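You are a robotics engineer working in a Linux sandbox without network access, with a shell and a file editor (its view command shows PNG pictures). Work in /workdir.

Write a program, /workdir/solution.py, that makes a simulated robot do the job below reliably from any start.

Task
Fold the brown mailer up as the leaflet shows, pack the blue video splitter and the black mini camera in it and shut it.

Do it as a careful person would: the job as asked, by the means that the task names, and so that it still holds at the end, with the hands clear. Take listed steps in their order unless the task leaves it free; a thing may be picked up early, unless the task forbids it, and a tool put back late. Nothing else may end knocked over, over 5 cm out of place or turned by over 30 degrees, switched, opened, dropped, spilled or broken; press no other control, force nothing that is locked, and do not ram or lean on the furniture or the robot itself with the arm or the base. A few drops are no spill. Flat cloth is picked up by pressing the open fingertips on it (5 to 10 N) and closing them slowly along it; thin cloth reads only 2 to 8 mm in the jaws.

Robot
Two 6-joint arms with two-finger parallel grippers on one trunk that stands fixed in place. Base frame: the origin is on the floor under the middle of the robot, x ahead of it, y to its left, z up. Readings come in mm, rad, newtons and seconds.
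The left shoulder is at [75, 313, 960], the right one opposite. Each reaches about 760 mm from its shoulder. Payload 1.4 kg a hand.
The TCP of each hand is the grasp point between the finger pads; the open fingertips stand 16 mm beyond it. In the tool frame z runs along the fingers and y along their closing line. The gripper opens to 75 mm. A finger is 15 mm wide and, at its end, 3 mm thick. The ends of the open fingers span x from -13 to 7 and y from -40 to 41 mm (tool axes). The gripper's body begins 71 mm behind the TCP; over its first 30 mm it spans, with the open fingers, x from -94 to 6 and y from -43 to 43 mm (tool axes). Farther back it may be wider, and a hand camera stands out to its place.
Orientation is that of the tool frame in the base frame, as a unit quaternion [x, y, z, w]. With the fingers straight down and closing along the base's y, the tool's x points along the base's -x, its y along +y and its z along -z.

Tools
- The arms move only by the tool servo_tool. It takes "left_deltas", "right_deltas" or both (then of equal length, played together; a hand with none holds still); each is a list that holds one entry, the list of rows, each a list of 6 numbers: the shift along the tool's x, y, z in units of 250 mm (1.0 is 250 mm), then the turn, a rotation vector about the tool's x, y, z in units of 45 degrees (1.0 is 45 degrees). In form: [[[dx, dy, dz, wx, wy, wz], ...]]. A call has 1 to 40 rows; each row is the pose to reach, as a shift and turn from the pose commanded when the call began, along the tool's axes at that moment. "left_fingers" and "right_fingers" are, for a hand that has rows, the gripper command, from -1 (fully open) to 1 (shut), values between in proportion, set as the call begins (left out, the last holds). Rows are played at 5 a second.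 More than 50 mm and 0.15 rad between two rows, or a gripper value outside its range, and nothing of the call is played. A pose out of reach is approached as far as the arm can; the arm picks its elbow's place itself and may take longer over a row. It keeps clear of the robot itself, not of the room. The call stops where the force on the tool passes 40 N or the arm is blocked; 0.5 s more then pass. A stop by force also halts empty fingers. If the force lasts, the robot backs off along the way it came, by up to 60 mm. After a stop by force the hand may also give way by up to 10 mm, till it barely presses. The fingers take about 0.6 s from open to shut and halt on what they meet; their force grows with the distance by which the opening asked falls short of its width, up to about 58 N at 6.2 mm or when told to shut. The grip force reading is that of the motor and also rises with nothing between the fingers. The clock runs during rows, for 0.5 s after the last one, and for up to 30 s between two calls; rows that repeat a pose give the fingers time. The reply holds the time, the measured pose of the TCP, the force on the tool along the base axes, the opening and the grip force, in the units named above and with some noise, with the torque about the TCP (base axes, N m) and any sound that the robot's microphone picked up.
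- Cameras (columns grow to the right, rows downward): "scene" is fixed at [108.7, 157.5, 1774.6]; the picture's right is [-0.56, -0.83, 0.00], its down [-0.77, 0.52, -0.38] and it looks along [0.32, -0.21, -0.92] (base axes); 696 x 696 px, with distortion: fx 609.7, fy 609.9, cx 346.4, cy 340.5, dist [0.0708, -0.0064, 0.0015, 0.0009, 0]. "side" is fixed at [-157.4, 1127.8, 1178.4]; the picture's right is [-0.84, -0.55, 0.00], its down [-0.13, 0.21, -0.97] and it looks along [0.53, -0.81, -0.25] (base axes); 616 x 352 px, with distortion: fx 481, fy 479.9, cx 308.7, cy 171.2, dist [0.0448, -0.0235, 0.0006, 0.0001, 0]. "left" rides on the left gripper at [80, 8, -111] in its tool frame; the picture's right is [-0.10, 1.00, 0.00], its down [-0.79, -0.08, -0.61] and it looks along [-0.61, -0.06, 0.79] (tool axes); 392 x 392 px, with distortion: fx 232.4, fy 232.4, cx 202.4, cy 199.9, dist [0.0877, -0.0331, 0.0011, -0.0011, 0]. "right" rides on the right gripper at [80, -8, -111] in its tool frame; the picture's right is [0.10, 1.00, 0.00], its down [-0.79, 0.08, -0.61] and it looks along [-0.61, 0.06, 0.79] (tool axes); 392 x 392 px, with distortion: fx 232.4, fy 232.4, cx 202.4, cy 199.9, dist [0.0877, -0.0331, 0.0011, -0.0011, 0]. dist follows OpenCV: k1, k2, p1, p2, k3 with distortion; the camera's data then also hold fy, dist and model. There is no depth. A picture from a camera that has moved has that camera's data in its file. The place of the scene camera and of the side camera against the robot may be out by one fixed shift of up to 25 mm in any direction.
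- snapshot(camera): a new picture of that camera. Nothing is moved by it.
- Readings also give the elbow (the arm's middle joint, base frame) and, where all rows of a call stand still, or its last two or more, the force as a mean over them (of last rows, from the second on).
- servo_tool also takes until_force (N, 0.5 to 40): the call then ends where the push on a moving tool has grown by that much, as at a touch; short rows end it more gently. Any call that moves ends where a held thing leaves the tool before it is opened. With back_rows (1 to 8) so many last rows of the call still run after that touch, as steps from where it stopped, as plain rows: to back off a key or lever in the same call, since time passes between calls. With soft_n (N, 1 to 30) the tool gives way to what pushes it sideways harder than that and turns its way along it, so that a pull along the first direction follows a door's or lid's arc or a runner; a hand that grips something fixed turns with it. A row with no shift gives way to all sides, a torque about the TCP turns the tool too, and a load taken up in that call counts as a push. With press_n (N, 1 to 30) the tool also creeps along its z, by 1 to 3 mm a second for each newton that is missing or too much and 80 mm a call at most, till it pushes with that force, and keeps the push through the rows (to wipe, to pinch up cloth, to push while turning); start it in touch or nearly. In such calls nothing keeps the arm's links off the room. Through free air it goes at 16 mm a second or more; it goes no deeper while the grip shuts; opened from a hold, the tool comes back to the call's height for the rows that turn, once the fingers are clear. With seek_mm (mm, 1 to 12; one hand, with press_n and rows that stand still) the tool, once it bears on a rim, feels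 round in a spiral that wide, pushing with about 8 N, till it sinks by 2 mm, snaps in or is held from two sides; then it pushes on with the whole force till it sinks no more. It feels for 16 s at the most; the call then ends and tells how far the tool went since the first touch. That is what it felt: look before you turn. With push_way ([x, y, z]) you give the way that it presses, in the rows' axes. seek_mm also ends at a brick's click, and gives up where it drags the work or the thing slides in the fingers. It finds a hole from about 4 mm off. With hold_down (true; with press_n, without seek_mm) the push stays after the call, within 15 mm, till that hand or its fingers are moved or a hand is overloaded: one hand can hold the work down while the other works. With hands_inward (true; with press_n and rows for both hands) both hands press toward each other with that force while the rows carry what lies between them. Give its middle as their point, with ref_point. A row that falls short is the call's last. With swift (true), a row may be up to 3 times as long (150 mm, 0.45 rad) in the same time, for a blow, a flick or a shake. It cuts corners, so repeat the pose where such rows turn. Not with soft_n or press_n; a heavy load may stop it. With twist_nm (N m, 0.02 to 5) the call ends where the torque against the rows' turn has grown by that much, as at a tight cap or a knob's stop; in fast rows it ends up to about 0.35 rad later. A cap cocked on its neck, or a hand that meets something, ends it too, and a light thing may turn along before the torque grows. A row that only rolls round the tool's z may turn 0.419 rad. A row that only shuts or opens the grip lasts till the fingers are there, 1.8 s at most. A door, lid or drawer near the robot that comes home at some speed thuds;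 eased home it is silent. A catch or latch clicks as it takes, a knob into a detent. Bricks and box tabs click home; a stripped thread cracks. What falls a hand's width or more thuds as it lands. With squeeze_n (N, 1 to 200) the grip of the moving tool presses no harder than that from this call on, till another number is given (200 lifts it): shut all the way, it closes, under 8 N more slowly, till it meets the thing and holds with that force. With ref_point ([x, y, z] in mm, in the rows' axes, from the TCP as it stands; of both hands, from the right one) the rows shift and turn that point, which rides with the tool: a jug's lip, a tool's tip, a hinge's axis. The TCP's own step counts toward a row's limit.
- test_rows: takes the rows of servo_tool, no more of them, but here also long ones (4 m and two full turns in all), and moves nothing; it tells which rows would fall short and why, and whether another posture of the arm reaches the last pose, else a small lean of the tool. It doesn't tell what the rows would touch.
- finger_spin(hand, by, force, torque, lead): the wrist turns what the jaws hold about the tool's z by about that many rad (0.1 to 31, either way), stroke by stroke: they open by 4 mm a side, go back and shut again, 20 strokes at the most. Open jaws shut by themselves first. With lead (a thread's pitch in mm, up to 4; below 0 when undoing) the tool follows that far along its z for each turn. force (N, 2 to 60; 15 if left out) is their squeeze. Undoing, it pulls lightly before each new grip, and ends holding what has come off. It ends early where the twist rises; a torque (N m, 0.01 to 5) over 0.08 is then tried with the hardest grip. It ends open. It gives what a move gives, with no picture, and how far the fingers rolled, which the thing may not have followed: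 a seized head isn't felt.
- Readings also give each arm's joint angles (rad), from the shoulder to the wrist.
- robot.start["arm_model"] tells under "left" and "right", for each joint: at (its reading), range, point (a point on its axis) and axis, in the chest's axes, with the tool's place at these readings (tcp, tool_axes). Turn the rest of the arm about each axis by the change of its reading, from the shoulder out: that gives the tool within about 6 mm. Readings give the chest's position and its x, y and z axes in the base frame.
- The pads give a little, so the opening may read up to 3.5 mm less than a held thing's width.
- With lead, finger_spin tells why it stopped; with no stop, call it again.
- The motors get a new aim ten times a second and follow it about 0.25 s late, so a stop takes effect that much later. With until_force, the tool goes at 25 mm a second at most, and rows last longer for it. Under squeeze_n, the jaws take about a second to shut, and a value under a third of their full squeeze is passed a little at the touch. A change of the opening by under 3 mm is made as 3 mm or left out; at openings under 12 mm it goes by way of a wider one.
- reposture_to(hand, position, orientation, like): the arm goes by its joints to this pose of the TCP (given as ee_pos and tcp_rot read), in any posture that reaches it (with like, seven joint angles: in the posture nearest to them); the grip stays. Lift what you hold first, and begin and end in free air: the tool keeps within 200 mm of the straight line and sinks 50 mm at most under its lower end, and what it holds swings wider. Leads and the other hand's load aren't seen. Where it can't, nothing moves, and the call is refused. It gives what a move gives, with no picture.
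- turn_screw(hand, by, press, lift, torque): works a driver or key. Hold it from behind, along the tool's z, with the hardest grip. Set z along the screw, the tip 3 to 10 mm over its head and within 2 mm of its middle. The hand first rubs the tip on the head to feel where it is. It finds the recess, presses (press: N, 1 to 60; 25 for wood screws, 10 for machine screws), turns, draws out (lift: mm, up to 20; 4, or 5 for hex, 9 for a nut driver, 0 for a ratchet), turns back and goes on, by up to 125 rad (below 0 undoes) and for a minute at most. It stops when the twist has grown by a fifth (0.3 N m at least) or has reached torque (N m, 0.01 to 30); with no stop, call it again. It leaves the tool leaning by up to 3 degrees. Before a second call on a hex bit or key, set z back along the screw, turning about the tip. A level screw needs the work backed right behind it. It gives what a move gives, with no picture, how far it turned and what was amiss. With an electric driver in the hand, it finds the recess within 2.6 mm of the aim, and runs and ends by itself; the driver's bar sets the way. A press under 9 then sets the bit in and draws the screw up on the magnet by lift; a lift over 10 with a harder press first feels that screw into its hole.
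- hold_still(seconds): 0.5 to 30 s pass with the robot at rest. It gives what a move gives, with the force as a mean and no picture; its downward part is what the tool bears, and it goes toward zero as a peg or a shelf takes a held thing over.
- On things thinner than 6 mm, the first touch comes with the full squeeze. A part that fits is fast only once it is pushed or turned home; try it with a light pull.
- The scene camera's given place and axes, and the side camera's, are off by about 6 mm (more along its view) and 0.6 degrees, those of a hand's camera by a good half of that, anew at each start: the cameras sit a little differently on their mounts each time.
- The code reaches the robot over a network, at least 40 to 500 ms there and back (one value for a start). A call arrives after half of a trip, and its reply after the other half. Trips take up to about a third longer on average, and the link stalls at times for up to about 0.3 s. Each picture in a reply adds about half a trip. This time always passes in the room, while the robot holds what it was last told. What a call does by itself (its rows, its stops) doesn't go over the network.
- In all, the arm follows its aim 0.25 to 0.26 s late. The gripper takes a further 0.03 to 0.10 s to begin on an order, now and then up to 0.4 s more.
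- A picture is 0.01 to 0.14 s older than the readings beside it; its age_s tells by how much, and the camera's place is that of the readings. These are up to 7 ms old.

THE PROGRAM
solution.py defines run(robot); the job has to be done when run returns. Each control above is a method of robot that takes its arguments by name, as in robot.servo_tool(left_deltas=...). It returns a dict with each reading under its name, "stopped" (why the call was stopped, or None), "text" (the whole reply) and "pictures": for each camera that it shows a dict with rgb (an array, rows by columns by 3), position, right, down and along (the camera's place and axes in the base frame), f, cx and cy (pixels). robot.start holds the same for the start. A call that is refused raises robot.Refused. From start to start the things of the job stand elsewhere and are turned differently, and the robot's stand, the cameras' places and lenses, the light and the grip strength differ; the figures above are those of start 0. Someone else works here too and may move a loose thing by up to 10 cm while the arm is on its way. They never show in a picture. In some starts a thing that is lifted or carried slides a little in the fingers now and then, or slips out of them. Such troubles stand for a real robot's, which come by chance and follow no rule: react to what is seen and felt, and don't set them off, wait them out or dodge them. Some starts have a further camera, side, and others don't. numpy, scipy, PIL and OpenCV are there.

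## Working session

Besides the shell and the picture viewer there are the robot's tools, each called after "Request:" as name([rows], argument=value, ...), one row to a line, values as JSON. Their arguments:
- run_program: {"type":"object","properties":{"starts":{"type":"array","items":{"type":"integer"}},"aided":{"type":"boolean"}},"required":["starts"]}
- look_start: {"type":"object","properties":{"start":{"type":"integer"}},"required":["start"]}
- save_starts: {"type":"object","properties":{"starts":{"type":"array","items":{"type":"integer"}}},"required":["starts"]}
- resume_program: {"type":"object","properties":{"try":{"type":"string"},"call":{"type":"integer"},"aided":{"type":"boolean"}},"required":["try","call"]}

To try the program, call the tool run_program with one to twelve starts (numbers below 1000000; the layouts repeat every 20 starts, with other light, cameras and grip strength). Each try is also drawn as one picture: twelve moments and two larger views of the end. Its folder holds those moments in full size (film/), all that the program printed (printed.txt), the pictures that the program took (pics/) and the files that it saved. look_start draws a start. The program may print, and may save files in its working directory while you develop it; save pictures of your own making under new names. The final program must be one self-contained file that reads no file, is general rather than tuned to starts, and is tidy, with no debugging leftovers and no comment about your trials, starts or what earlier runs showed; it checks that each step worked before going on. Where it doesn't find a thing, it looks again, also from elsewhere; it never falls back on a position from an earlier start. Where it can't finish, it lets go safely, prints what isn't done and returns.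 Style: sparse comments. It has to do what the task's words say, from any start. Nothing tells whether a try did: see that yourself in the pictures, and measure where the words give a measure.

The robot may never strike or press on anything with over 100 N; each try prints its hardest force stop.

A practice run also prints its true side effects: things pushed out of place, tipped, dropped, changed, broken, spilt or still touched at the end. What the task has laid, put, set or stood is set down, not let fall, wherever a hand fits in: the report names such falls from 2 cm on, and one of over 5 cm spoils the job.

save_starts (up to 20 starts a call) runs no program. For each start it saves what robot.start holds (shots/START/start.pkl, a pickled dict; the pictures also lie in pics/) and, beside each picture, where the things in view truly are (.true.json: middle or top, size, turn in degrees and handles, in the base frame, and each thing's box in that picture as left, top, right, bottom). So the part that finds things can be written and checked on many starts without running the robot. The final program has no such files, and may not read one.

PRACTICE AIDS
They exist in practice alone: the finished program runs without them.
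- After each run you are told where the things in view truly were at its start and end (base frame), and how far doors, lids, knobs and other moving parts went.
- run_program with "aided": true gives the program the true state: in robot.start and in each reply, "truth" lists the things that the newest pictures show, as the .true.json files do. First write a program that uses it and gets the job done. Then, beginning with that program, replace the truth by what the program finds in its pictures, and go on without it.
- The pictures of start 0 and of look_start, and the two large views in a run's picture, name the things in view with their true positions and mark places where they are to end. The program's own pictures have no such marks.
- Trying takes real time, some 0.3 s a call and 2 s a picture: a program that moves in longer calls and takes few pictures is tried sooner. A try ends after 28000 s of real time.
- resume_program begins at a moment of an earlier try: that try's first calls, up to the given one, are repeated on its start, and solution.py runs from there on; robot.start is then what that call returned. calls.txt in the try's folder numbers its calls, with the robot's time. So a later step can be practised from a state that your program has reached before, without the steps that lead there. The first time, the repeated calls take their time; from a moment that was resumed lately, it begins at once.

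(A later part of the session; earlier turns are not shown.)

```bash
cd /workdir/dev && wc -l p*.py dbg.py m8.py && cat p0_head.py p1_arm.py p2_eye.py
```

```text
   52 p0_head.py
  202 p1_arm.py
  298 p2_eye.py
  165 p3_base.py
  173 p3_job.py
  173 p3_old.py
  284 p4_fold.py
  226 p5_pack.py
  144 p6_lid.py
   45 p7_job.py
   81 dbg.py
   68 m8.py
 1911 total
import re
from collections import namedtuple
from contextlib import suppress
from itertools import product

import cv2
import numpy as np
from scipy.optimize import least_squares, minimize
from scipy.spatial.transform import Rotation as Rot

HANDS = ('left', 'right')
SIGN = {'left': 1, 'right': -1}
DOWN = np.diag([-1., 1, -1])
TIP = np.array([0., 0, 16])
TABLE = 740.


class Failed(Exception):
    """The job cannot be finished."""


class Upset(Exception):
    """A step has to begin anew."""


def vec(*a):
    return np.array(a, float)


def ex(w):
    return Rot.from_rotvec(w).as_matrix()


def rv(R):
    return Rot.from_matrix(R).as_rotvec()


def rx(a):
    c, s = np.cos(np.radians(a)), np.sin(np.radians(a))
    return np.array([[1, 0, 0], [0, c, -s], [0, s, c]])


def ry(a):
    c, s = np.cos(np.radians(a)), np.sin(np.radians(a))
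    return np.array([[c, 0, s], [0, 1, 0], [-s, 0, c]])


def rz(a):
    c, s = np.cos(np.radians(a)), np.sin(np.radians(a))
    return np.array([[c, -s, 0], [s, c, 0], [0, 0, 1]])


# ---------------------------------------------------------------- arms

LOW = vec(-2.583, -1.536, 0.035, -1.536, 0.035, -2.059)
HIGH = vec(3.019, 2.059, 3.054, 1.536, 3.107, 2.059)
STIFF = vec(80, 80, 80, 10, 10, 10) * 1000           # N mm per rad
DEAD = np.radians([.25, .72, .48, .4, .3, .33])      # joint friction, as an angle
WRIST = vec(-44, 0, -166.3)


def fk(hand, q):
    """Fingertip, orientation, joint points and joint axes."""
    s, d = SIGN[hand], np.degrees(q)
    foot = vec(60, 300 * s, 960)
    R = rz(-s * d[0])
    across, shoulder = R[:, 1], foot + R @ (20, 0, 0)
    R = R @ ry(d[1])
    elbow = shoulder + R @ (0, 0, 264)
    R = R @ ry(d[2] - 90)
    knuckle = elbow + R @ (245, 0, 60)
    R = R @ ry(d[3] - 90)
    wrist, fifth = knuckle + R @ (0, 0, -74), s * R[:, 0]
    R = R @ rx(s * (d[4] - 90)) @ rz(s * d[5])
    axes = np.array([(0, 0, -s), across, across, across, fifth, s * R[:, 2]])
    R = R @ DOWN
    return wrist + R @ (TIP - WRIST), R, np.array([foot, shoulder, elbow, knuckle, wrist, wrist]), axes


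def ik(hand, tip, R):
    """Joint angles and how far they stay from their ends (rad)."""
    s = SIGN[hand]
    w = tip + R @ (WRIST - TIP) - (60, 300 * s, 960)
    azimuth = np.arctan2(w[1], w[0])
    M = rz(-np.degrees(azimuth)) @ R @ DOWN
    pitch, yaw, roll = np.arctan2(M[0, 2], M[2, 2]), -np.arcsin(np.clip(M[1, 2], -1, 1)), np.arctan2(M[1, 0], M[1, 1])
    x, z = np.hypot(w[0], w[1]) - 20 + 74 * np.sin(pitch), w[2] + 74 * np.cos(pitch)
    fore = np.hypot(245, 60)
    c = (x * x + z * z - 264 ** 2 - fore ** 2) / (2 * 264 * fore)
    bend = np.arccos(np.clip(c, -1, 1))
    q2 = np.arctan2(x, z) - np.arctan2(fore * np.sin(bend), 264 + fore * np.cos(bend))
    q3 = bend + np.arctan2(60, 245)
    q = vec(-s * azimuth, q2, q3, pitch + np.pi - q2 - q3, np.pi / 2 + s * yaw, s * roll)
    return q, min((q - LOW).min(), (HIGH - q).min(), (1 - c) * 5)


def jacobian(hand, q):
    tip, _, points, axes = fk(hand, q)
    return np.c_[np.cross(axes, tip - points), axes].T


def between(a, b, share):
    return a[0] + (b[0] - a[0]) * share, a[1] @ ex(rv(a[1].T @ b[1]) * share)


class Arm:
    """One arm: turns wanted fingertip poses and pushes into commands for its soft joints."""

    def __init__(self, hand, reply):
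        self.hand, self.offset, self.slack = hand, np.zeros(6), np.zeros(3)
        self.read(reply)
        self.halt()
        self.lose(0, 0)

    def pose(self, q):
        tip, R = fk(self.hand, q + self.offset)[:2]
        return tip + self.slack, R

    def read(self, reply):
        R = Rot.from_quat(reply[self.hand + '_tcp_rot']).as_matrix()
        self.q = ik(self.hand, np.array(reply[self.hand + '_ee_pos']) + R @ TIP, R)[0]
        self.tip, self.R = self.pose(self.q)
        self.force = np.array(reply[self.hand + '_ft_force'], float)
        self.width, self.grip = reply[self.hand + '_gripper_width'], reply[self.hand + '_grasp_force']

    def halt(self):
        self.aim, self.q_aim, self.drag = (self.tip, self.R, np.zeros(6)), self.q, np.zeros(6)

    def lever(self):
        """How a shift and turn of the base frame moves the tool."""
        return np.block([[np.eye(3), np.cross(np.eye(3), self.tip).T], [np.zeros((3, 3)), np.eye(3)]])

    def spread(self, shift, turn):
        back = np.linalg.inv(self.lever())
        return back @ np.diag(np.repeat((shift, turn), 3) ** 2) @ back.T

    def lose(self, shift, turn, sent=None):
        """The command has jumped to about this pose, or else the measured one."""
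        self.sent, self.doubt = sent or fk(self.hand, self.q)[:2], self.spread(shift, turn)

    def anchor(self):
        """Hanging free, the arm shows where its command truly is."""
        if not self.aim[2].any():
            (p, R), (p0, R0), H = fk(self.hand, self.q)[:2], fk(self.hand, self.q_aim)[:2], self.lever()
            if np.linalg.norm(p - p0) > 18:
                self.doubt = self.doubt + self.spread(20, .06)
            gain = self.doubt @ H.T @ np.linalg.inv(H @ self.doubt @ H.T + np.diag(np.repeat((2.2, .008), 3) ** 2))
            shift, turn = np.split(gain @ np.r_[p - p0, rv(R @ R0.T)], 2)
            self.doubt = self.doubt - gain @ H @ self.doubt
            self.sent = ex(turn) @ (self.sent[0] - p) + p + shift + np.cross(turn, p), ex(turn) @ self.sent[1]

    def correct(self, error):
        self.offset, self.slack = np.radians(error[:6]), error[6:9].copy()
        self.tip, self.R = self.pose(self.q)
        self.aim = (*self.pose(self.q_aim), self.aim[2])

    def plan(self, way, step, turn):
        """Wanted (tip, R, push) for every row."""
        rows, (p0, R0, f0) = [], self.aim
        for p, R, f, *own in way:
            w, f = rv(R0.T @ R), np.r_[f, 0, 0, 0][:6]
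            n = max(np.linalg.norm(p - p0) / (own[0] if own else step), np.linalg.norm(w) / turn,
                    np.linalg.norm((f - f0)[:3]) / 5, 1)
            n = int(np.ceil(n - 1e-3))
            rows += [(p0 + (p - p0) * k / n, R0 @ ex(w * k / n), f0 + (f - f0) * k / n) for k in range(1, n + 1)]
            p0, R0, f0 = p, R, f
        return rows

    def command(self, row):
        q = ik(self.hand, row[0] - self.slack, row[1])[0] - self.offset
        self.drag = np.clip(self.drag + (q - self.q_aim) / np.radians(.15), -1, 1)
        self.aim, self.q_aim = row, q
        q = q + DEAD * self.drag + jacobian(self.hand, q).T @ row[2] / STIFF
        return fk(self.hand, np.clip(q, LOW + .07, HIGH - .07))[:2]

    def delta(self, pose, since):
        (p, R), (p0, R0) = pose, since
        return np.r_[R0.T @ (p - R @ TIP - p0 + R0 @ TIP) / 250, rv(R0.T @ R) / (np.pi / 4)]


class Body:
    def __init__(self, robot):
        self.robot, self.reply = robot, robot.start
        self.arm = {h: Arm(h, robot.start) for h in HANDS}
        self.clicks, self.slackened = 0, []

    def take(self, reply):
        self.reply = reply
        for arm in self.arm.values():
            arm.read(reply)

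    def move(self, ways, jaws=None, step=42, turn=.12, rest=0, **options):
        """Plays ways of (tip, R, push) for one hand or both."""
        while self.slackened:
            arm = self.arm[self.slackened.pop()]
            held, arm.aim = arm.aim, (*arm.aim[:2], np.zeros(6))
            if held[2].any():
                self.move({arm.hand: [held]})
        ways = {**{h: [self.arm[h].aim] for h in jaws or {}}, **ways}
        rows = {h: self.arm[h].plan(way, step, turn) for h, way in ways.items()}
        rows = {h: [self.arm[h].aim] + r + r[-1:] * (max(map(len, rows.values())) + rest - len(r)) for h, r in rows.items()}
        played = [(0, {h: self.arm[h].sent for h in rows})]
        for k in range(1, max(map(len, rows.values()))):
            last, now = played[-1][1], {h: self.arm[h].command(rows[h][k]) for h in rows}
            d = np.array([self.arm[h].delta(now[h], last[h]) for h in rows])
            n = int(max(np.linalg.norm(d[:, :3], axis=1).max() / .19, np.linalg.norm(d[:, 3:], axis=1).max() / .18)) + 1
            played += [(k, {h: between(last[h], now[h], j / n) for h in rows}) for j in range(1, n + 1)]
        for first in range(0, len(played) - 1, 40):
            part, args = played[first:first + 41], dict(options)
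            for h in rows:
                arm = self.arm[h]
                args[h + '_deltas'] = [[arm.delta(row[h], arm.sent).tolist() for _, row in part[1:]]]
                if jaws and h in jaws:
                    args[h + '_fingers'] = float(np.clip(1 - jaws[h] / 37.5, -1, 1))
                arm.sent = part[-1][1][h]
            self.take(self.robot.servo_tool(**args))
            text = self.reply['text']
            self.clicks += text.count('click')
            if self.reply['stopped']:
                self.slackened = [h for h in HANDS if h not in rows]
                for h, arm in self.arm.items():
                    arm.lose(4, .015)
                    if h in rows:
                        arm.halt()
                row = re.search(r'stopped in row (\d+).*left the tool', text)
                if not row:
                    raise Upset
                k = part[min(int(row[1]), len(part) - 1)][0]
                return self.move({h: r[min(k, len(r) - 1 - rest):len(r) - rest] for h, r in rows.items()},
                                 jaws, step, turn, rest, **options)
            barred = re.search(r'(\w+) hand out of reach.*row (\d+): the arm would meet.*short by ([\d.]+) mm', text)
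            if barred:
                return self.give_up(rows, *part[min(int(barred[2]), len(part) - 1) - 1:][:2], barred[1], float(barred[3]))
            for h in rows:
                arm = self.arm[h]
                if h + ' hand out of reach' in text:
                    arm.lose(8, .04, arm.sent if np.linalg.norm(arm.sent[0] - arm.tip) < 25 or arm.aim[2].any() else None)

    def give_up(self, rows, reached, barred, hand, short):
        """The robot ended the call between these two rows, to keep clear of itself."""
        share = np.clip(1 - short / (np.linalg.norm(barred[1][hand][0] - reached[1][hand][0]) + .1), 0, 1)
        for h, way in rows.items():
            self.arm[h].command(way[min(reached[0], barred[0] - 1)])
            self.arm[h].lose(4, .02, between(reached[1][h], barred[1][h], share))
        if any(np.linalg.norm(way[-1][0] - self.arm[h].aim[0]) > 12 for h, way in rows.items()):
            raise Upset

    def wait(self, seconds):
        self.take(self.robot.hold_still(seconds=seconds))

    def look(self, camera):
        return self.robot.snapshot(camera=camera)['pictures'][camera]




# ---------------------------------------------------------------- the mailer's shape

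U, V, Z = np.eye(3)
CARD = 3.


def blank():
    """Each panel: parent, the way it lies from its crease, and its outline, which begins with that crease."""
    wall = lambda s: [(-105, 59 * s), (105, 59 * s), (105, 127 * s), (-105, 127 * s)]
    corner = [(92, 285), (89.5, 293.5), (84, 300), (75, 303)]
    panels = {'base': (None, V, [(-108.5, -59), (108.5, -59), (108.5, 59), (-108.5, 59)]),
              'front': ('base', -V, wall(-1)), 'back': ('base', V, wall(1)),
              'lid': ('back', V, [(-97, 127), (97, 127), (97, 241.3), (-97, 241.3)]),
              'flap': ('lid', V, [(-92, 241.3), (92, 241.3)] + corner + [(-u, v) for u, v in corner[::-1]])}
    for h, s in (('left', -1), ('right', 1)):
        put = lambda points, t=1: [(u * s, v * t) for u, v in points]
        ear = [(105, 125.5), (105, 62), (155, 62), (159, 66), (159, 110), (133, 124)]
        panels[h + ' front ear'] = ('front', s * U, put(ear, -1))
        panels[h + ' back ear'] = ('back', s * U, put(ear))
        panels[h + ' wing'] = ('lid', s * U, put([(97, 235), (97, 130), (112, 133), (128, 143), (143, 158.5), (156, 179), (156, 214)]))
        panels[h + ' outer'] = ('base', s * U, put([(108.5, 59.4), (108.5, -59.4), (176.3, -59.4), (176.3, 59.4)]))
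        panels[h + ' top'] = (h + ' outer', s * U, put([(176.3, 55), (176.3, -55), (183.1, -55), (183.1, 55)]))
        panels[h + ' inner'] = (h + ' top', s * U, put([(183.1, 55), (183.1, -55), (249.5, -54), (249.5, 54)]))
    return {k: (parent, way, np.array([(u, v, CARD / 2) for u, v in outline])) for k, (parent, way, outline) in panels.items()}


PANELS = blank()
NAMES = list(PANELS)
SLOTS = [np.array([(s * u, t * v, CARD / 2) for u, v in ((99.5, 20), (104, 20), (104, 43), (99.5, 43))])
         for s in (-1, 1) for t in (-1, 1)]


def hinged(folds):
    """Turn and shift of each panel from its place in the flat blank."""
    poses = {}
    for a, (name, (parent, way, outline)) in zip(folds, PANELS.items()):
        R, t = poses[parent] if parent else (np.eye(3), np.zeros(3))
        fold = rx(a * way[1]) if way[1] else ry(-a * way[0])
        poses[name] = R @ fold, t + R @ (outline[0] - fold @ outline[0])
    return np.array([p[0] for p in poses.values()]), np.array([p[1] for p in poses.values()])


def sides(outline):
    """Start, end and outward normal of each side of a convex outline."""
    a, b = outline, np.roll(outline, -1, 0)
    n = np.cross(b - a, Z) / np.linalg.norm(b - a, axis=1)[:, None]
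    return a, b, n * np.sign(((a - outline.mean(0)) * n).sum(1))[:, None]


def inside(outline, points, margin=0.):
    a, _, n = sides(outline)
    return (points @ n.T - (a * n).sum(1)).max(-1) < margin


def marks(gap=5.):
    """Points along all edges: panel, place, outward normal, and the panel that folds there (-1 on a cut edge)."""
    rows = []
    for k, (name, (parent, _, outline)) in enumerate(PANELS.items()):
        for shape, sign in [(outline, 1)] + [(slot, -1) for slot in SLOTS if not parent]:
            for a, b, n in zip(*sides(shape)):
                count = round(np.linalg.norm(b - a) / gap)
                for p in a + (b - a) * (np.arange(count)[:, None] + .5) / max(count, 1):
                    joined = [j for j, other in enumerate(PANELS.values()) if j != k and inside(other[2], p + .5 * n)]
                    if not (name == 'front' and abs(p[0]) < 12 and p[1] < -100):
                        rows.append((k, p, sign * n, max(k, joined[0]) if joined else -1))
    return [np.array(column) for column in zip(*rows)]


OWNER, PLACE, OUTWARD, CREASE = marks()


# ---------------------------------------------------------------- seeing

class View:
    """A picture and the camera that took it."""

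    def __init__(self, picture):
        self.eye = np.array(picture['position'], float)
        self.axes = Rot.from_matrix(np.array([picture[k] for k in ('right', 'down', 'along')]).T).as_matrix()
        self.focal, self.middle = vec(picture['f'], picture.get('fy', picture['f'])), vec(picture['cx'], picture['cy'])
        self.dist = np.array(picture.get('dist', [0] * 5), float)
        self.rgb = cv2.GaussianBlur(picture['rgb'].astype(np.float32), (0, 0), .7)
        self.size = vec(*self.rgb.shape[1::-1])
        self.light = np.log(self.rgb.mean(2) + 8)
        self.warm = np.log((self.rgb[..., 0] + 8) / (self.rgb[..., 2] + 8))
        top = self.rgb.max(2)
        self.dark = top < .3 * np.percentile(top, 92)
        solid = cv2.morphologyEx(self.dark.astype(np.uint8), cv2.MORPH_OPEN, np.ones((7, 7)))
        self.hidden = cv2.dilate(solid, np.ones((9, 9))).astype(np.float32)
        self.tone = np.percentile(self.warm[self.hidden == 0], 85)

    def project(self, points, eye=None, axes=None):
        d = (points - (self.eye if eye is None else eye)) @ (self.axes if axes is None else axes)
        depth = np.maximum(d[..., 2], .3 * np.linalg.norm(d, axis=-1))
        x, y = d[..., 0] / depth, d[..., 1] / depth
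        k1, k2, p1, p2 = self.dist[:4]
        r = np.minimum(x * x + y * y, 1.8)
        s = 1 + k1 * r + k2 * r * r
        return self.middle + self.focal * np.stack([x * s + 2 * p1 * x * y + p2 * (r + 2 * x * x),
                                                    y * s + p1 * (r + 2 * y * y) + 2 * p2 * x * y], -1)

    def ground(self, pixel, z, eye, axes):
        ray = axes @ np.r_[cv2.undistortPoints(((pixel - self.middle) / self.focal)[None, None], np.eye(3), self.dist).ravel(), 1]
        return eye + ray * (z - eye[2]) / min(ray[2], -.01)

    def sample(self, image, pixels, border=0):
        p = pixels.astype(np.float32)
        return cv2.remap(image, p[..., 0], p[..., 1], cv2.INTER_LINEAR, borderValue=border)

    def table_end(self, eye, axes):
        """The y at which the bright table top ends on the right, or None."""
        x, y = np.meshgrid(np.arange(300, 640, 8.), np.arange(-100, -460, -3.), indexing='ij')
        pixels = self.project(np.stack([x, y, np.full(x.shape, TABLE)], -1), eye, axes)
        bright = self.sample(self.rgb.mean(2), np.clip(pixels, 0, self.size - 1))
        drop = np.median(bright[:, :-4] - bright[:, 4:], 0) / np.median(bright[:, :10])
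        return y[0, 2 + drop.argmax()] if drop.max() > .25 else None

    def fingertip(self, guess):
        x, y = int(guess[0]) - 16, int(guess[1]) - 14
        patch = cv2.resize(self.rgb[y:y + 36, x:x + 33].max(2), None, fx=4, fy=4, interpolation=cv2.INTER_CUBIC)
        mask = (patch < np.percentile(patch, (8, 70)).mean()).astype(np.uint8)
        mask = cv2.morphologyEx(mask, cv2.MORPH_OPEN, cv2.getStructuringElement(cv2.MORPH_ELLIPSE, (13, 13)))
        count, label = cv2.connectedComponents(mask)
        rows, columns = np.nonzero(label == np.bincount(label[-1], minlength=count + 1)[1:].argmax() + 1)
        near = (rows > rows.min(initial=999) + 4) & (rows < rows.min(initial=999) + 16)
        return vec(x + (columns[near].mean() + .5) / 4 - .5, y + rows.min() / 4 - .5) if near.any() else vec(0, 0)

    def edges(self, folds, eye, axes):
        """The marks in sight from eye, in the mailer's frame, and what lies round each."""
        R, t = hinged(folds)
        face = np.sign(((eye - t) * R[:, :, 2]).sum(1) - CARD / 2)
        flat = PLACE + Z * CARD / 2 * face[OWNER, None]
        points = np.einsum('nij,nj->ni', R[OWNER], flat) + t[OWNER]
        outward = np.einsum('nij,nj->ni', R[OWNER], OUTWARD)
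        sight = points - eye
        far = np.linalg.norm(sight, axis=1)
        pixels = self.project(points, eye, axes)
        k = np.flatnonzero((np.abs(np.r_[folds, 90])[CREASE] > 35) & (np.abs((sight * R[OWNER, :, 2]).sum(1)) > .1 * far)
                           & ((pixels > 4) & (pixels < self.size - 5)).all(1))
        covered, backed = np.zeros((2, len(k)), bool)
        rays = np.array([sight[k] + 2.5 * outward[k], sight[k] - 2.5 * outward[k]])
        for j, (_, _, outline) in enumerate(PANELS.values()):
            origin, way = (eye - t[j]) @ R[j], rays @ R[j]
            s = (CARD / 2 - origin[2]) / np.where(np.abs(way[..., 2]) < 1e-6, 1e-6, way[..., 2])
            hit = inside(outline, origin + s[..., None] * way) & (OWNER[k] != j) & (s > 0)
            covered |= hit[1] & (s[1] < 1) | hit[0] & (s[0] < 1 - 8 / far[k])
            backed |= hit[0]
        k, backed = k[~covered], backed[~covered]
        along = self.project(points[k] + np.cross(R[OWNER[k], :, 2], outward[k]), eye, axes) - pixels[k]
        normal = along[:, ::-1] * (1, -1) / (np.linalg.norm(along, axis=1)[:, None] + 1e-9)
        normal *= np.sign(((self.project(points[k] + outward[k], eye, axes) - pixels[k]) * normal).sum(1))[:, None]
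        cut = (CREASE[k] < 0) & ((sight[k] * outward[k]).sum(1) < -.15 * far[k])
        return Edges(k, flat[k], points[k], pixels[k], normal, backed, cut)

    def response(self, edges, span):
        """How much each place along each mark's normal looks like the end of a card face."""
        steps = np.arange(-span - 2, span + 2.1, .5)
        line = edges.pixels[:, None] + steps[:, None] * edges.normal[:, None]
        side = edges.normal[:, None, ::-1] * (1, -1)
        light, warm = (sum(self.sample(image, line + k * side) for k in (-1.2, 0, 1.2)) / 3 for image in (self.light, self.warm))
        dim, pale = light[:, 1:-7] - light[:, 7:-1], warm[:, 1:-7] - warm[:, 7:-1]
        brown = np.clip((np.maximum(warm[:, :-8], warm[:, 1:-7]) - self.tone + .42) / .2, 0, 1)
        value = np.where(edges.cut[:, None], np.maximum(dim, 0) / .5 + pale / .6, np.where(edges.backed[:, None], dim / .25, pale / .3))
        value = np.maximum(value, -dim / .25 * edges.backed[:, None])
        clear = self.sample(self.hidden, line, 1) < .1
        clear = clear[:, :-8] & clear[:, 8:]
        return steps[4:-4], np.tanh(np.maximum(value, 0)) * brown * clear, clear, brown


Edges = namedtuple('Edges', 'number flat points pixels normal backed cut')
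POSE, FOLDS = slice(0, 3), slice(33, 33 + len(NAMES))
ERRORS = {'scene': slice(3, 9), 'left': slice(9, 21), 'right': slice(21, 33)}
SLACK = vec(1.5, 1.5, 1.5, .4, .4, .4)


class Belief:
    """The mailer's place and folds, and the errors of the scene camera and the arms, with their covariance."""

    def __init__(self):
        arm = np.r_[.8, 1.2, 1.5, 2.2, 1.8, 2.5, SLACK]
        self.P = np.diag(np.r_[9, 9, 3, 14, 14, 16, .8, .8, .8, arm, arm, np.full(len(NAMES), .1)] ** 2)
        self.x = np.zeros(len(self.P))
        self.mount = {h: vec(80, 8 * SIGN[h], -111) for h in HANDS}

    def frame(self, x=None):
        x = self.x if x is None else x
        return vec(x[0], x[1], TABLE), rz(x[2])

    def fold(self, name):
        return self.x[FOLDS][NAMES.index(name)]

    def expect(self, folds, doubt=6):
        for name, angle in folds.items():
            self.reset(FOLDS.start + NAMES.index(name), angle, doubt)

    def reset(self, k, value, doubt):
        self.x[k], self.P[k], self.P[:, k] = value, 0, 0
        self.P[k, k] = np.diag(doubt ** 2) if isinstance(k, slice) else doubt ** 2

    def stir(self, shift, turn):
        self.P[POSE, POSE] += np.diag(vec(shift, shift, turn) ** 2)
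        self.P[FOLDS, FOLDS] += np.diag(np.where(np.abs(self.x[FOLDS]) > 5, 1.5, .1))

    def camera(self, view, name, q, x):
        """The camera's place and axes in the base frame."""
        error = x[ERRORS[name]]
        tilt = ex(np.radians(error[-3:]))
        if name == 'scene':
            return view.eye + error[:3], tilt @ view.axes
        tip, R = fk(name, q + np.radians(error[:6]))[:2]
        return tip + error[6:9] + tilt @ R @ (self.mount[name] - TIP), tilt @ R @ fk(name, q)[1].T @ view.axes

    def relative(self, view, name, q, x):
        (origin, turn), (eye, axes) = self.frame(x), self.camera(view, name, q, x)
        return turn.T @ (eye - origin), turn.T @ axes

    def gauge(self, view, h, q, width):
        """Finds where a hand's camera sits from its open fingertips."""
        axes = fk(h, q)[1].T @ view.axes
        tips = np.array([(6.6, s * (width / 2 + 1.9), 16) for s in (-1, 1)])
        seen = np.array([view.fingertip(p) for p in view.project(tips, self.mount[h], axes)])
        found = least_squares(lambda eye: (view.project(tips, eye, axes) - seen).ravel(), self.mount[h])
        good = np.abs(found.fun).max() < 1 and np.linalg.norm(found.x - self.mount[h]) < 14
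        if good:
            self.mount[h] = found.x
        return good

    def match(self, view, name, q, x):
        """Fits the edges from the guess x: the state, its covariance, and which marks were found and which in the open."""
        used = np.r_[POSE, ERRORS[name], FOLDS]
        prior, P = np.linalg.inv(self.P), self.P

        def image(x, edges):
            R, t = hinged(x[FOLDS])
            k = OWNER[edges.number]
            return view.project(np.einsum('nij,nj->ni', R[k], edges.flat) + t[k], *self.relative(view, name, q, x))

        for share in (1, .55, .3, .15, .08):
            edges = view.edges(x[FOLDS], *self.relative(view, name, q, x))
            if len(edges.number) < 12:
                return self.x, self.P, edges.number[:0], edges.number
            J = np.zeros((len(edges.number), len(x)))
            for k in used:
                J[:, k] = ((image(x + np.eye(len(x))[k] * .01, edges) - edges.pixels) * edges.normal).sum(1) * 100
            doubt = np.clip(np.sqrt(((J @ self.P) * J).sum(1)), 0, 14) * share
            steps, value, clear, _ = view.response(edges, int(2 * doubt.max()) + 3)
            move = np.zeros(len(x))
            for narrow in (1.2, .9, .7, .55, .45):
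                width = np.hypot(doubt * narrow, 1.1)
                like = value ** 3 * np.exp(-.5 * ((steps - (J @ move)[:, None]) / width[:, None]) ** 2)
                total = like.sum(1)
                weight = .3 * total / (total + .25) / (1.8 + .15 * width ** 2)
                P = np.linalg.inv(prior + J.T @ (J * weight[:, None]))
                move = P @ (J.T @ (weight * (like * steps).sum(1) / (total + 1e-9)) + prior @ (self.x - x))
            x = x + move
        near = np.abs(steps - (J @ move)[:, None]) <= 1.5
        return x, P, edges.number[(value * near).max(1) > .35], edges.number[(clear & near).any(1)]

    def sweep(self, view, name, q, shift, turn, best=3):
        """The likeliest places of the mailer within this shift and turn of the believed one."""
        edges = view.edges(self.x[FOLDS], *self.relative(view, name, q, self.x))
        keep = np.flatnonzero(~edges.backed)
        keep = keep[::len(keep) // 130 + 1]
        if len(keep) < 10:
            return []
        eye, axes = self.camera(view, name, q, self.x)
        step = max(shift / 22, 3)
        scale = view.focal[0] / np.linalg.norm(eye - self.frame()[0]) * step
        warm = cv2.GaussianBlur(np.clip(view.warm, view.tone - .4, view.tone), (0, 0), max(scale * .5, 1))
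        grid = np.arange(-shift, shift + 1, step)
        shifts = np.stack(np.meshgrid(grid, grid, [0]), -1).reshape(-1, 3)
        guesses = []
        for a in np.arange(-turn, turn + .1, step / 2.5):
            points = edges.points[keep] @ rz(self.x[2] + a).T + self.frame()[0]
            pixels = view.project(points + shifts[:, None], eye, axes)
            c, s = np.cos(np.radians(a)), np.sin(np.radians(a))
            across = edges.normal[keep] @ vec((c, -s), (s, c)) * (scale * .8 + 1)
            step_down = view.sample(warm, pixels - across) - view.sample(warm, pixels + across)
            score = (np.clip(step_down, -.1, .3) * (view.sample(view.hidden, pixels, 1) < .5)).sum(1)
            guesses.append((score.max(), *shifts[score.argmax(), :2], a))
        chosen = []
        for _, *move in sorted(guesses, reverse=True):
            if all(np.abs((np.array(move) - other) * (1, 1, 2.5)).max() > 2.5 * step for other in chosen):
                chosen.append(np.array(move))
        return [self.x + np.r_[move, np.zeros(len(self.x) - 3)] for move in chosen[:best]]

    def scan(self, view, name, q, x, panel, angles):
        """The angle of this panel's fold that explains the picture best, and by what lead over distant ones."""
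        x, seat, k, scores = x.copy(), self.relative(view, name, q, x), NAMES.index(panel), []
        for x[FOLDS.start + k] in angles:
            edges = view.edges(x[FOLDS], *seat)
            _, value, clear, brown = view.response(edges, 2) if len(edges.number) else np.zeros((4, 0, 1))
            score = value.max(1) - (1.35 - brown.max(1) - .15 * edges.backed) * clear.any(1)
            scores.append(score[CREASE[edges.number] != k].sum())
        best = np.argmax(scores + 4 * np.exp(-.5 * ((angles - self.fold(panel)) / 12) ** 2))
        return angles[best], scores[best] - max(np.array(scores)[np.abs(angles - angles[best]) > 14], default=0)
```

```bash
cd /workdir/dev && cat p3_base.py p6_lid.py p7_job.py
```

```text
# ---------------------------------------------------------------- looking and moving in the mailer's frame

SIDE = {'left': -1, 'right': 1}
OTHER = {'left': 'right', 'right': 'left'}
NONE = np.zeros(3)
PARK = {h: vec(200, 470 * SIGN[h], 985) for h in HANDS}
READY = {h: vec(250, 200 * SIGN[h], 1000) for h in HANDS}


def stance(h, yaw=0, front=0, out=0):
    """Hand orientation in the mailer's frame: its camera turned from the front outward, leaning to the front and outward."""
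    s = SIDE[h]
    return ry(s * out) @ rx(front) @ rz(s * yaw - 90) @ np.diag([1., -1, -1])


def spoke(way, angle):
    return way * np.cos(np.radians(angle)) + Z * np.sin(np.radians(angle))


class Worker:
    def __init__(self, robot):
        self.body, self.belief = Body(robot), Belief()
        self.arm = self.body.arm

    def world(self, p, O, f=NONE, *own):
        origin, turn = self.belief.frame()
        return (origin + turn @ np.array(p, float), turn @ O, (np.reshape(f, (-1, 3)) @ turn.T).ravel(), *own)

    def local(self, p):
        origin, turn = self.belief.frame()
        return (p - origin) @ turn

    def tip(self, h):
        return self.local(self.arm[h].tip)

    def aim(self, h):
        return self.local(self.arm[h].aim[0]), self.belief.frame()[1].T @ self.arm[h].aim[1]

    def go(self, ways, jaws=None, **options):
        return self.body.move({h: [self.world(*w) for w in way] for h, way in ways.items()}, jaws, **options)

    def lean(self, h, points, yaw=0, out=0, least=0):
        """The least lean to the front at which the hand reaches all these points."""
        margin = lambda front: min(ik(h, *self.world(p, stance(h, yaw, front, out))[:2])[1] for p in points)
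        leans = range(least, 56, 4)
        return next((a for a in leans if margin(a) > .12), max(leans, key=margin))

    def up(self, h, z=100):
        p, O = self.aim(h)
        return [((p[0], p[1], max(z, p[2])), O)]

    def see(self, name, shift=0, turn=0, view=None):
        """Takes a picture and fits the mailer to it, allowing for this much shift and turn."""
        belief = self.belief
        view = view or View(self.body.look(name))
        q = self.arm[name].q if name in HANDS else None
        if name in HANDS:
            self.arm[name].anchor()
            belief.reset(slice(ERRORS[name].stop - 6, ERRORS[name].stop), 0, SLACK)
        belief.stir(min(shift, 6) + .5, min(turn, 3) + .3)
        good = lambda fit: len(fit[2]) > max(40, .6 * len(fit[3]))
        fit = belief.match(view, name, q, belief.x)
        if not good(fit) or shift > 6:
            kept, spread = belief.x, belief.P.copy()
            belief.stir(8, 3)
            for guess in belief.sweep(view, name, q, max(shift, 40), max(turn, 14)):
                belief.x = guess
                fit = max(fit, belief.match(view, name, q, guess), key=lambda f: len(f[2]) - 8 * (f is not fit))
            belief.x, belief.P = kept, spread
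        self.last = (view, name, q, fit)
        if good(fit):
            belief.x, belief.P = fit[:2]
            for h in HANDS:
                self.arm[h].correct(belief.x[ERRORS[h]])
        return good(fit)

    def check(self, h):
        """Looks from a hand before it touches the mailer, which must be about where it was."""
        before = self.belief.x[POSE].copy()
        if not (self.see(h, 3, 1) or self.see('scene', 110, 25)) or np.abs((self.belief.x[POSE] - before) * (1, 1, 2)).max() > 25:
            raise Upset

    def measure(self, name, panel, low, high):
        """The angle of a fold that may lie anywhere in this range."""
        belief, view = self.belief, View(self.body.look(name))
        self.see(name, 5, 2, view)
        q = self.arm[name].q if name in HANDS else None
        angle, self.lead = belief.scan(view, name, q, belief.x, panel, np.arange(low, high + 1, 3.))
        belief.expect({panel: angle}, 3)
        if not self.see(name, view=view) and name in HANDS:
            self.see('scene', 110, 25)
            return self.measure('scene', panel, low, high)
        return belief.fold(panel)

    def unpark(self, *hands):
        parked = [h for h in hands if np.linalg.norm(self.arm[h].tip - PARK[h]) < 30]
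        if parked:
            self.body.move({h: [(READY[h], DOWN, NONE)] for h in parked})

    def survey(self):
        self.body.move({h: [(PARK[h], DOWN, NONE)] for h in HANDS}, {h: 75 for h in HANDS}, rest=1)
        scene = View(self.body.look('scene'))
        for camera in ('scene', 'scene', 'left', 'right'):
            if camera in HANDS:
                self.unpark(*HANDS)
            self.belief.reset(POSE, (370, 0, -90), vec(30, 30, 5))
            if self.see(camera, 180, 60):
                break
        else:
            raise Failed('the mailer was not found')
        for h in HANDS:
            s = SIDE[h]
            self.unpark(h)
            O = stance(h, 0, self.lean(h, [(85 * s, 15, 150)]), 0)
            self.go({h: [((85 * s, 15, 150), O)]}, rest=1)
            view = View(self.body.look(h))
            self.belief.gauge(view, h, self.arm[h].q, self.arm[h].width)
            if not self.see(h, view=view):
                self.see('scene', 110, 25)
            if h == 'left':
                self.go({h: [((-150, 30, 150), stance(h, 0, 10, 5))]})
        self.edge = scene.table_end(*self.belief.camera(scene, 'scene', None, self.belief.x)) or self.belief.x[1] - 300
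        return True

    def rise(self, *hands, z=110):
        low = [h for h in hands if self.aim(h)[0][2] < z - 30]
        if low:
            self.go({h: self.up(h, z) for h in low})

    def back_off(self, *hands):
        """Takes the load off these hands, frees what they pinch and draws them back."""
        for h in hands:
            self.arm[h].halt()
        loose = {h: max(self.arm[h].width + 8, 30) for h in hands if self.arm[h].width > 1 and not self.holds(h)}
        self.go({h: [self.aim(h)] for h in hands}, loose, rest=3)
        self.go({h: [(self.aim(h)[0] - 30 * self.aim(h)[1][:, 2], self.aim(h)[1])] for h in hands}, step=20)
        self.go({h: [(self.up(h, 120)[0][0] + 20 * Z, self.aim(h)[1])] for h in hands}, step=25, rest=1)

    def insist(self, what, step, *hands, tries=4):
        """Repeats a step until it reports success."""
        upset = False
        for _ in range(tries):
            try:
                if upset:
                    self.back_off(*hands)
                upset = False
                if step():
                    return
            except Upset:
                upset = True
        raise Failed(what)

    def holds(self, h):
        return 15 < self.arm[h].width < 56 and self.arm[h].grip > 15

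    def pinch(self, h, least=1):
        self.go({}, {h: 0}, rest=3)
        if not least < self.arm[h].width < least + 8:
            self.go({}, {h: 40}, rest=2)
            raise Upset

    def pressing(self, u, v, O, force):
        return [((u, v, 100), O), ((u, v, 22), O), ((u, v, 6), O, NONE, 8), ((u, v, 3), O, -force * Z, 8)]


# ---------------------------------------------------------------- shutting

HINGE = vec(0, 59, 69.5)
LID, SPAN = 114.3, 68


class Closer(Packer):
    def on_wing(self, h, lid, wing, point):
        """A point given from a wing's crease (out, behind, along), and the wing's turn."""
        s = SIDE[h]
        turn = rx(lid) @ rz(-s * wing)
        return HINGE + 97 * s * U + turn @ (vec(*point) * (s, 1, 1)), turn

    def wing_pose(self, h, wing, back=0):
        p, turn = self.on_wing(h, self.belief.fold('lid'), wing, (36, 0, 72))
        O = turn @ stance(h, 90, 0, 43)
        return p - back * O[:, 2], O

    def crease_wings(self):
        rest = {h: self.belief.fold(h + ' wing') for h in HANDS}
        for h in HANDS:
            self.route(h, *self.world(*self.wing_pose(h, rest[h], 60))[:2], 50)
            self.check(h)
            self.go({h: [self.wing_pose(h, rest[h], 40), self.wing_pose(h, rest[h])]}, step=20)
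            self.pinch(h)
        self.go({h: [self.wing_pose(h, w) for w in np.linspace(rest[h], 55, 4)] for h in HANDS})
        for h in HANDS:
            self.go({h: [self.wing_pose(h, w) for w in (70, 85, 103)]}, rest=2)
            self.go({h: [self.wing_pose(h, w) for w in (80, 55)]})
        self.go({}, {h: 18 for h in HANDS}, rest=1)
        self.go({h: [self.wing_pose(h, 52, 60)] for h in HANDS})
        self.belief.expect({h + ' wing': 50 for h in HANDS}, 6)
        return min(self.measure(h, h + ' wing', 0, 80) for h in HANDS) > 38

    def flap_pose(self, lid, flap, back=0, push=0):
        O = rx(lid + flap) @ stance('left', 90, 0, 40)
        p = HINGE + rx(lid) @ (LID * Z) + rx(lid + flap) @ (-52, 0, 33)
        return p - back * O[:, 2], O, push * rx(lid) @ V

    def crease_flap(self):
        h, o = 'left', 'right'
        self.route(o, *self.world(*self.side_pose(o, 55))[:2], 45)
        self.check(o)
        self.go({o: [self.side_pose(o, 35), self.side_pose(o)]}, step=20)
        self.pinch(o, 5)
        self.go({o: [(*self.side_pose(o), -8 * Z)]})
        lid, flap = self.belief.fold('lid'), self.belief.fold('flap')
        self.route(h, *self.world(*self.flap_pose(lid, flap, 65))[:2], 50)
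        self.go({h: [self.flap_pose(lid, flap, 45), self.flap_pose(lid, flap)]}, step=20)
        self.pinch(h)
        rolls = (0, 20, 0, 2), (-4, 40, 0, 3), (-12, 60, 0, 4), (-20, 80, 0, 4), (-28, 100, 0, 4), (-33, 113, 0, 4)
        self.go({h: [self.flap_pose(*roll) for roll in rolls if roll[1] > flap]}, rest=2)
        self.go({h: [self.flap_pose(*angles) for angles in ((-20, 85), (-8, 62), (0, 54))], o: [self.side_pose(o)]})
        self.go({}, {h: 22, o: 35}, rest=1)
        self.go({h: [self.flap_pose(0, 54, 60)], o: [self.side_pose(o, 55)]})
        self.belief.expect({'flap': 52, 'lid': 0}, 5)
        return self.measure(o, 'flap', 0, 80) > 40

    def astride_wing(self, h, lid, wing, height, behind=0, push=NONE):
        """A hand with one fingertip on the wing's outer face and the other behind the lid."""
        s, O = SIDE[h], stance(h, -42, 10, 17) @ ry(.5 * max(lid, 0))
        across = SPAN * O[:, 1] * np.sign(O[1, 1])
        depth = across[1] - behind - np.interp(lid, (0, 25), (6, 2))
        outer = vec(s * (98.5 + depth / np.tan(np.radians(wing))), -depth, height)
        return HINGE + rx(lid) @ (outer + across / 2 - 7 * O[:, 0]), rx(lid) @ O, rx(lid) @ (vec(*push) * (-s, -1, -1))

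    def tuck_wings(self):
        lid = self.belief.fold('lid')
        for h in HANDS:
            p, O, _ = self.astride_wing(h, lid, 36, 86, 9)
            self.go({h: [(p + (25 * SIDE[h], -40, 70), stance(h, 20, 15, 25)), (p + 50 * Z, O)]}, {h: SPAN})
        self.go({h: [self.astride_wing(h, lid, 36, 86, 9)] for h in HANDS}, step=15)
        for rows in (((50, 86, 9), (70, 83, 9, (1.4, 0, .5))), ((85, 80, 8, (2.4, 0, 1)), (100, 77, 7, (3.4, 0, 1.5)))):
            self.go({h: [self.astride_wing(h, lid, *row) for row in rows] for h in HANDS}, step=8, rest=1)
        for rows in (((lid, 73), (6, 70), (14, 68)), ((22, 68), (30, 69)), ((40, 72), (50, 75))):
            self.go({h: [self.astride_wing(h, a, 100, height, 0, (3.2, 1.2, 2)) for a, height in rows] for h in HANDS}, step=8, rest=1)
        held = {h: self.astride_wing(h, 50, 100, 75) for h in HANDS}

        def beside(h, lid, push, out=26):
            return held[h][0] + out * SIDE[h] * U + (rx(lid) - rx(50)) @ (97 * Z), held[h][1], rx(lid) @ vec(0, -1, -.7) * push
        self.go({h: [beside(h, 52, 1.5), beside(h, 60, 2), beside(h, 69, 2)] for h in HANDS}, step=8, rest=10)
        self.go({h: [beside(h, 45, 0), (held[h][0] + (60 * SIDE[h], 0, 85), stance(h, 0, 25, 25))] for h in HANDS}, step=20)
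        self.belief.expect({h + ' wing': 87 for h in HANDS}, 4)
        self.belief.expect({'lid': 38}, 8)
        self.see('scene', 40, 10)
        return min(self.measure(h, 'lid', 0, 70) for h in HANDS) > 24

    def cage(self, jaws, *rows):
        """Moves the left hand with one fingertip behind the lid and the other on the flap, tilted back against the lid."""
        def pose(lid, height, tilt, gap=0, ahead=0, down=0):
            turn = rx(max(lid - tilt, -8))
            p = HINGE + rx(lid) @ (-15, 1.5 + gap, height) - turn @ V * jaws / 2 + self.bias
            return p, turn @ stance('left', 90, 0, 14), rx(lid) @ (0, -ahead, -down)
        self.go({'left': [pose(*row) for row in rows]}, {'left': jaws}, step=8, rest=1)

    def felt_lid(self):
        arm = self.arm['left']
        _, v, z = self.local(arm.tip + arm.width / 2 * arm.R[:, 1]) - HINGE
        return np.degrees(np.arctan2(-v, z))

    def tuck_flap(self):
        h, lid = 'left', self.belief.fold('lid')
        self.go({'right': [((230, -40, 150), stance('right', 30, 10, 10))], h: [((-90, -20, 215), stance(h, 60, 10, 15))]}, {h: 75})
        self.cage(75, (lid, 118, 46, 32))
        self.check(h)
        lid, push = self.belief.fold('lid'), 4
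        self.cage(75, (lid, 90, 46, 15), (lid, 59, 46, 1, .8, 5.2))
        self.peek()
        self.cage(64, (lid + 4, 60, 47, 0, 1.5, 5))
        self.cage(54, (lid + 5, 60, 44, 0, 1.5, 4.8))
        self.peek()
        self.cage(45, (lid + 10, 66, 37, 0, 2.5, 3.5))
        self.peek()
        for _ in range(8):
            lid = self.felt_lid()
            if lid > 62:
                break
            goal = min(lid + 9, 67)
            self.cage(45, (goal, 69, 35, 0, push, 2.5))
            push = np.clip(push + (goal - self.felt_lid() - 2) / 5, 1, 9)
        self.peek()
        self.cage(45, (69, 70, 46, 0, push + .5, 1.5))
        self.cage(54, (76, 69, 64, 0, 5.5))
        self.cage(54, (88, 70, 91, 0, 8))
        p, O = self.aim(h)
        self.go({h: [(p + (0, -4, 12), O), (p + (0, -4, 70), O)]}, step=20)
        self.belief.expect({'lid': 89, 'flap': 90, 'left wing': 89, 'right wing': 89}, 3)

    def shut(self):
        self.tuck_flap()
        self.measure('left', 'lid', 20, 95)
        self.park(*HANDS)
        if self.measure('scene', 'lid', 20, 95) < 82:
            raise Failed('shut the lid')
        return True

    def press_lid(self):
        h, O = 'left', stance('left', 90, 10, 10)
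        at = lambda lid, force=0, over=3: (HINGE + rx(lid) @ (0, over, 95), O, -force * Z)
        self.go({h: [at(90, 0, 60), at(90, 0, 20), at(90, 4), at(91, 12)]}, {h: 0}, step=12, rest=4)
        self.go({h: [at(90, 0, 15), at(90, 0, 90)]}, step=20)
        self.body.wait(3)


class Job(Closer):
    def steps(self):
        """What is achieved, how, the hands that draw back after an upset, and the number of tries."""
        return [('find the mailer', self.survey, HANDS, 2),
                ('move ' + CAMERA.name + ' clear', lambda: self.clear_way(CAMERA), ['left'], 7),
                ('move ' + SPLITTER.name + ' clear', lambda: self.clear_way(SPLITTER), ['right'], 7),
                ('fold the right back ear', lambda: self.back_ear('right'), HANDS, 5),
                ('fold the left back ear', lambda: self.back_ear('left'), HANDS, 5),
                ('raise the back wall', self.square_up, HANDS, 3),
                ('raise the front wall', self.front_wall, ['left'], 5),
                ('fold the front ears', self.front_ears, HANDS, 1),
                ('hold the back wall upright', self.hold_back_wall, HANDS, 3),
                ('lock the side walls', self.side_walls, HANDS, 1),
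                ('pack ' + SPLITTER.name, lambda: self.pack(SPLITTER), ['right'], 7),
                ('pack ' + CAMERA.name, lambda: self.pack(CAMERA), ['left'], 7),
                ('fold the wings', self.crease_wings, HANDS, 3),
                ('fold the flap', self.crease_flap, HANDS, 3),
                ('tuck the wings in', self.tuck_wings, HANDS, 3),
                ('shut the lid', self.shut, ['left'], 3)]

    def let_go(self):
        self.back_off(*HANDS)
        for h in HANDS:
            if self.holds(h):
                self.set_aside(h, self.world((230 * SIDE[h], 125 * (not self.folded), 0), DOWN)[0], self.belief.x[2])
        self.park(*HANDS)

    def work(self):
        steps = self.steps()
        try:
            while steps:
                what, step, hands, tries = steps[0]
                self.insist(what, step, *hands, tries=tries)
                steps.pop(0)
            print('The mailer is packed and shut.')
        except (Failed, self.body.robot.Refused) as error:
            print(f'Stopped at: {error}. Not done:', ', '.join(step[0] for step in steps))
            with suppress(Upset, self.body.robot.Refused):
                self.let_go()


def run(robot):
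    Job(robot).work()
```

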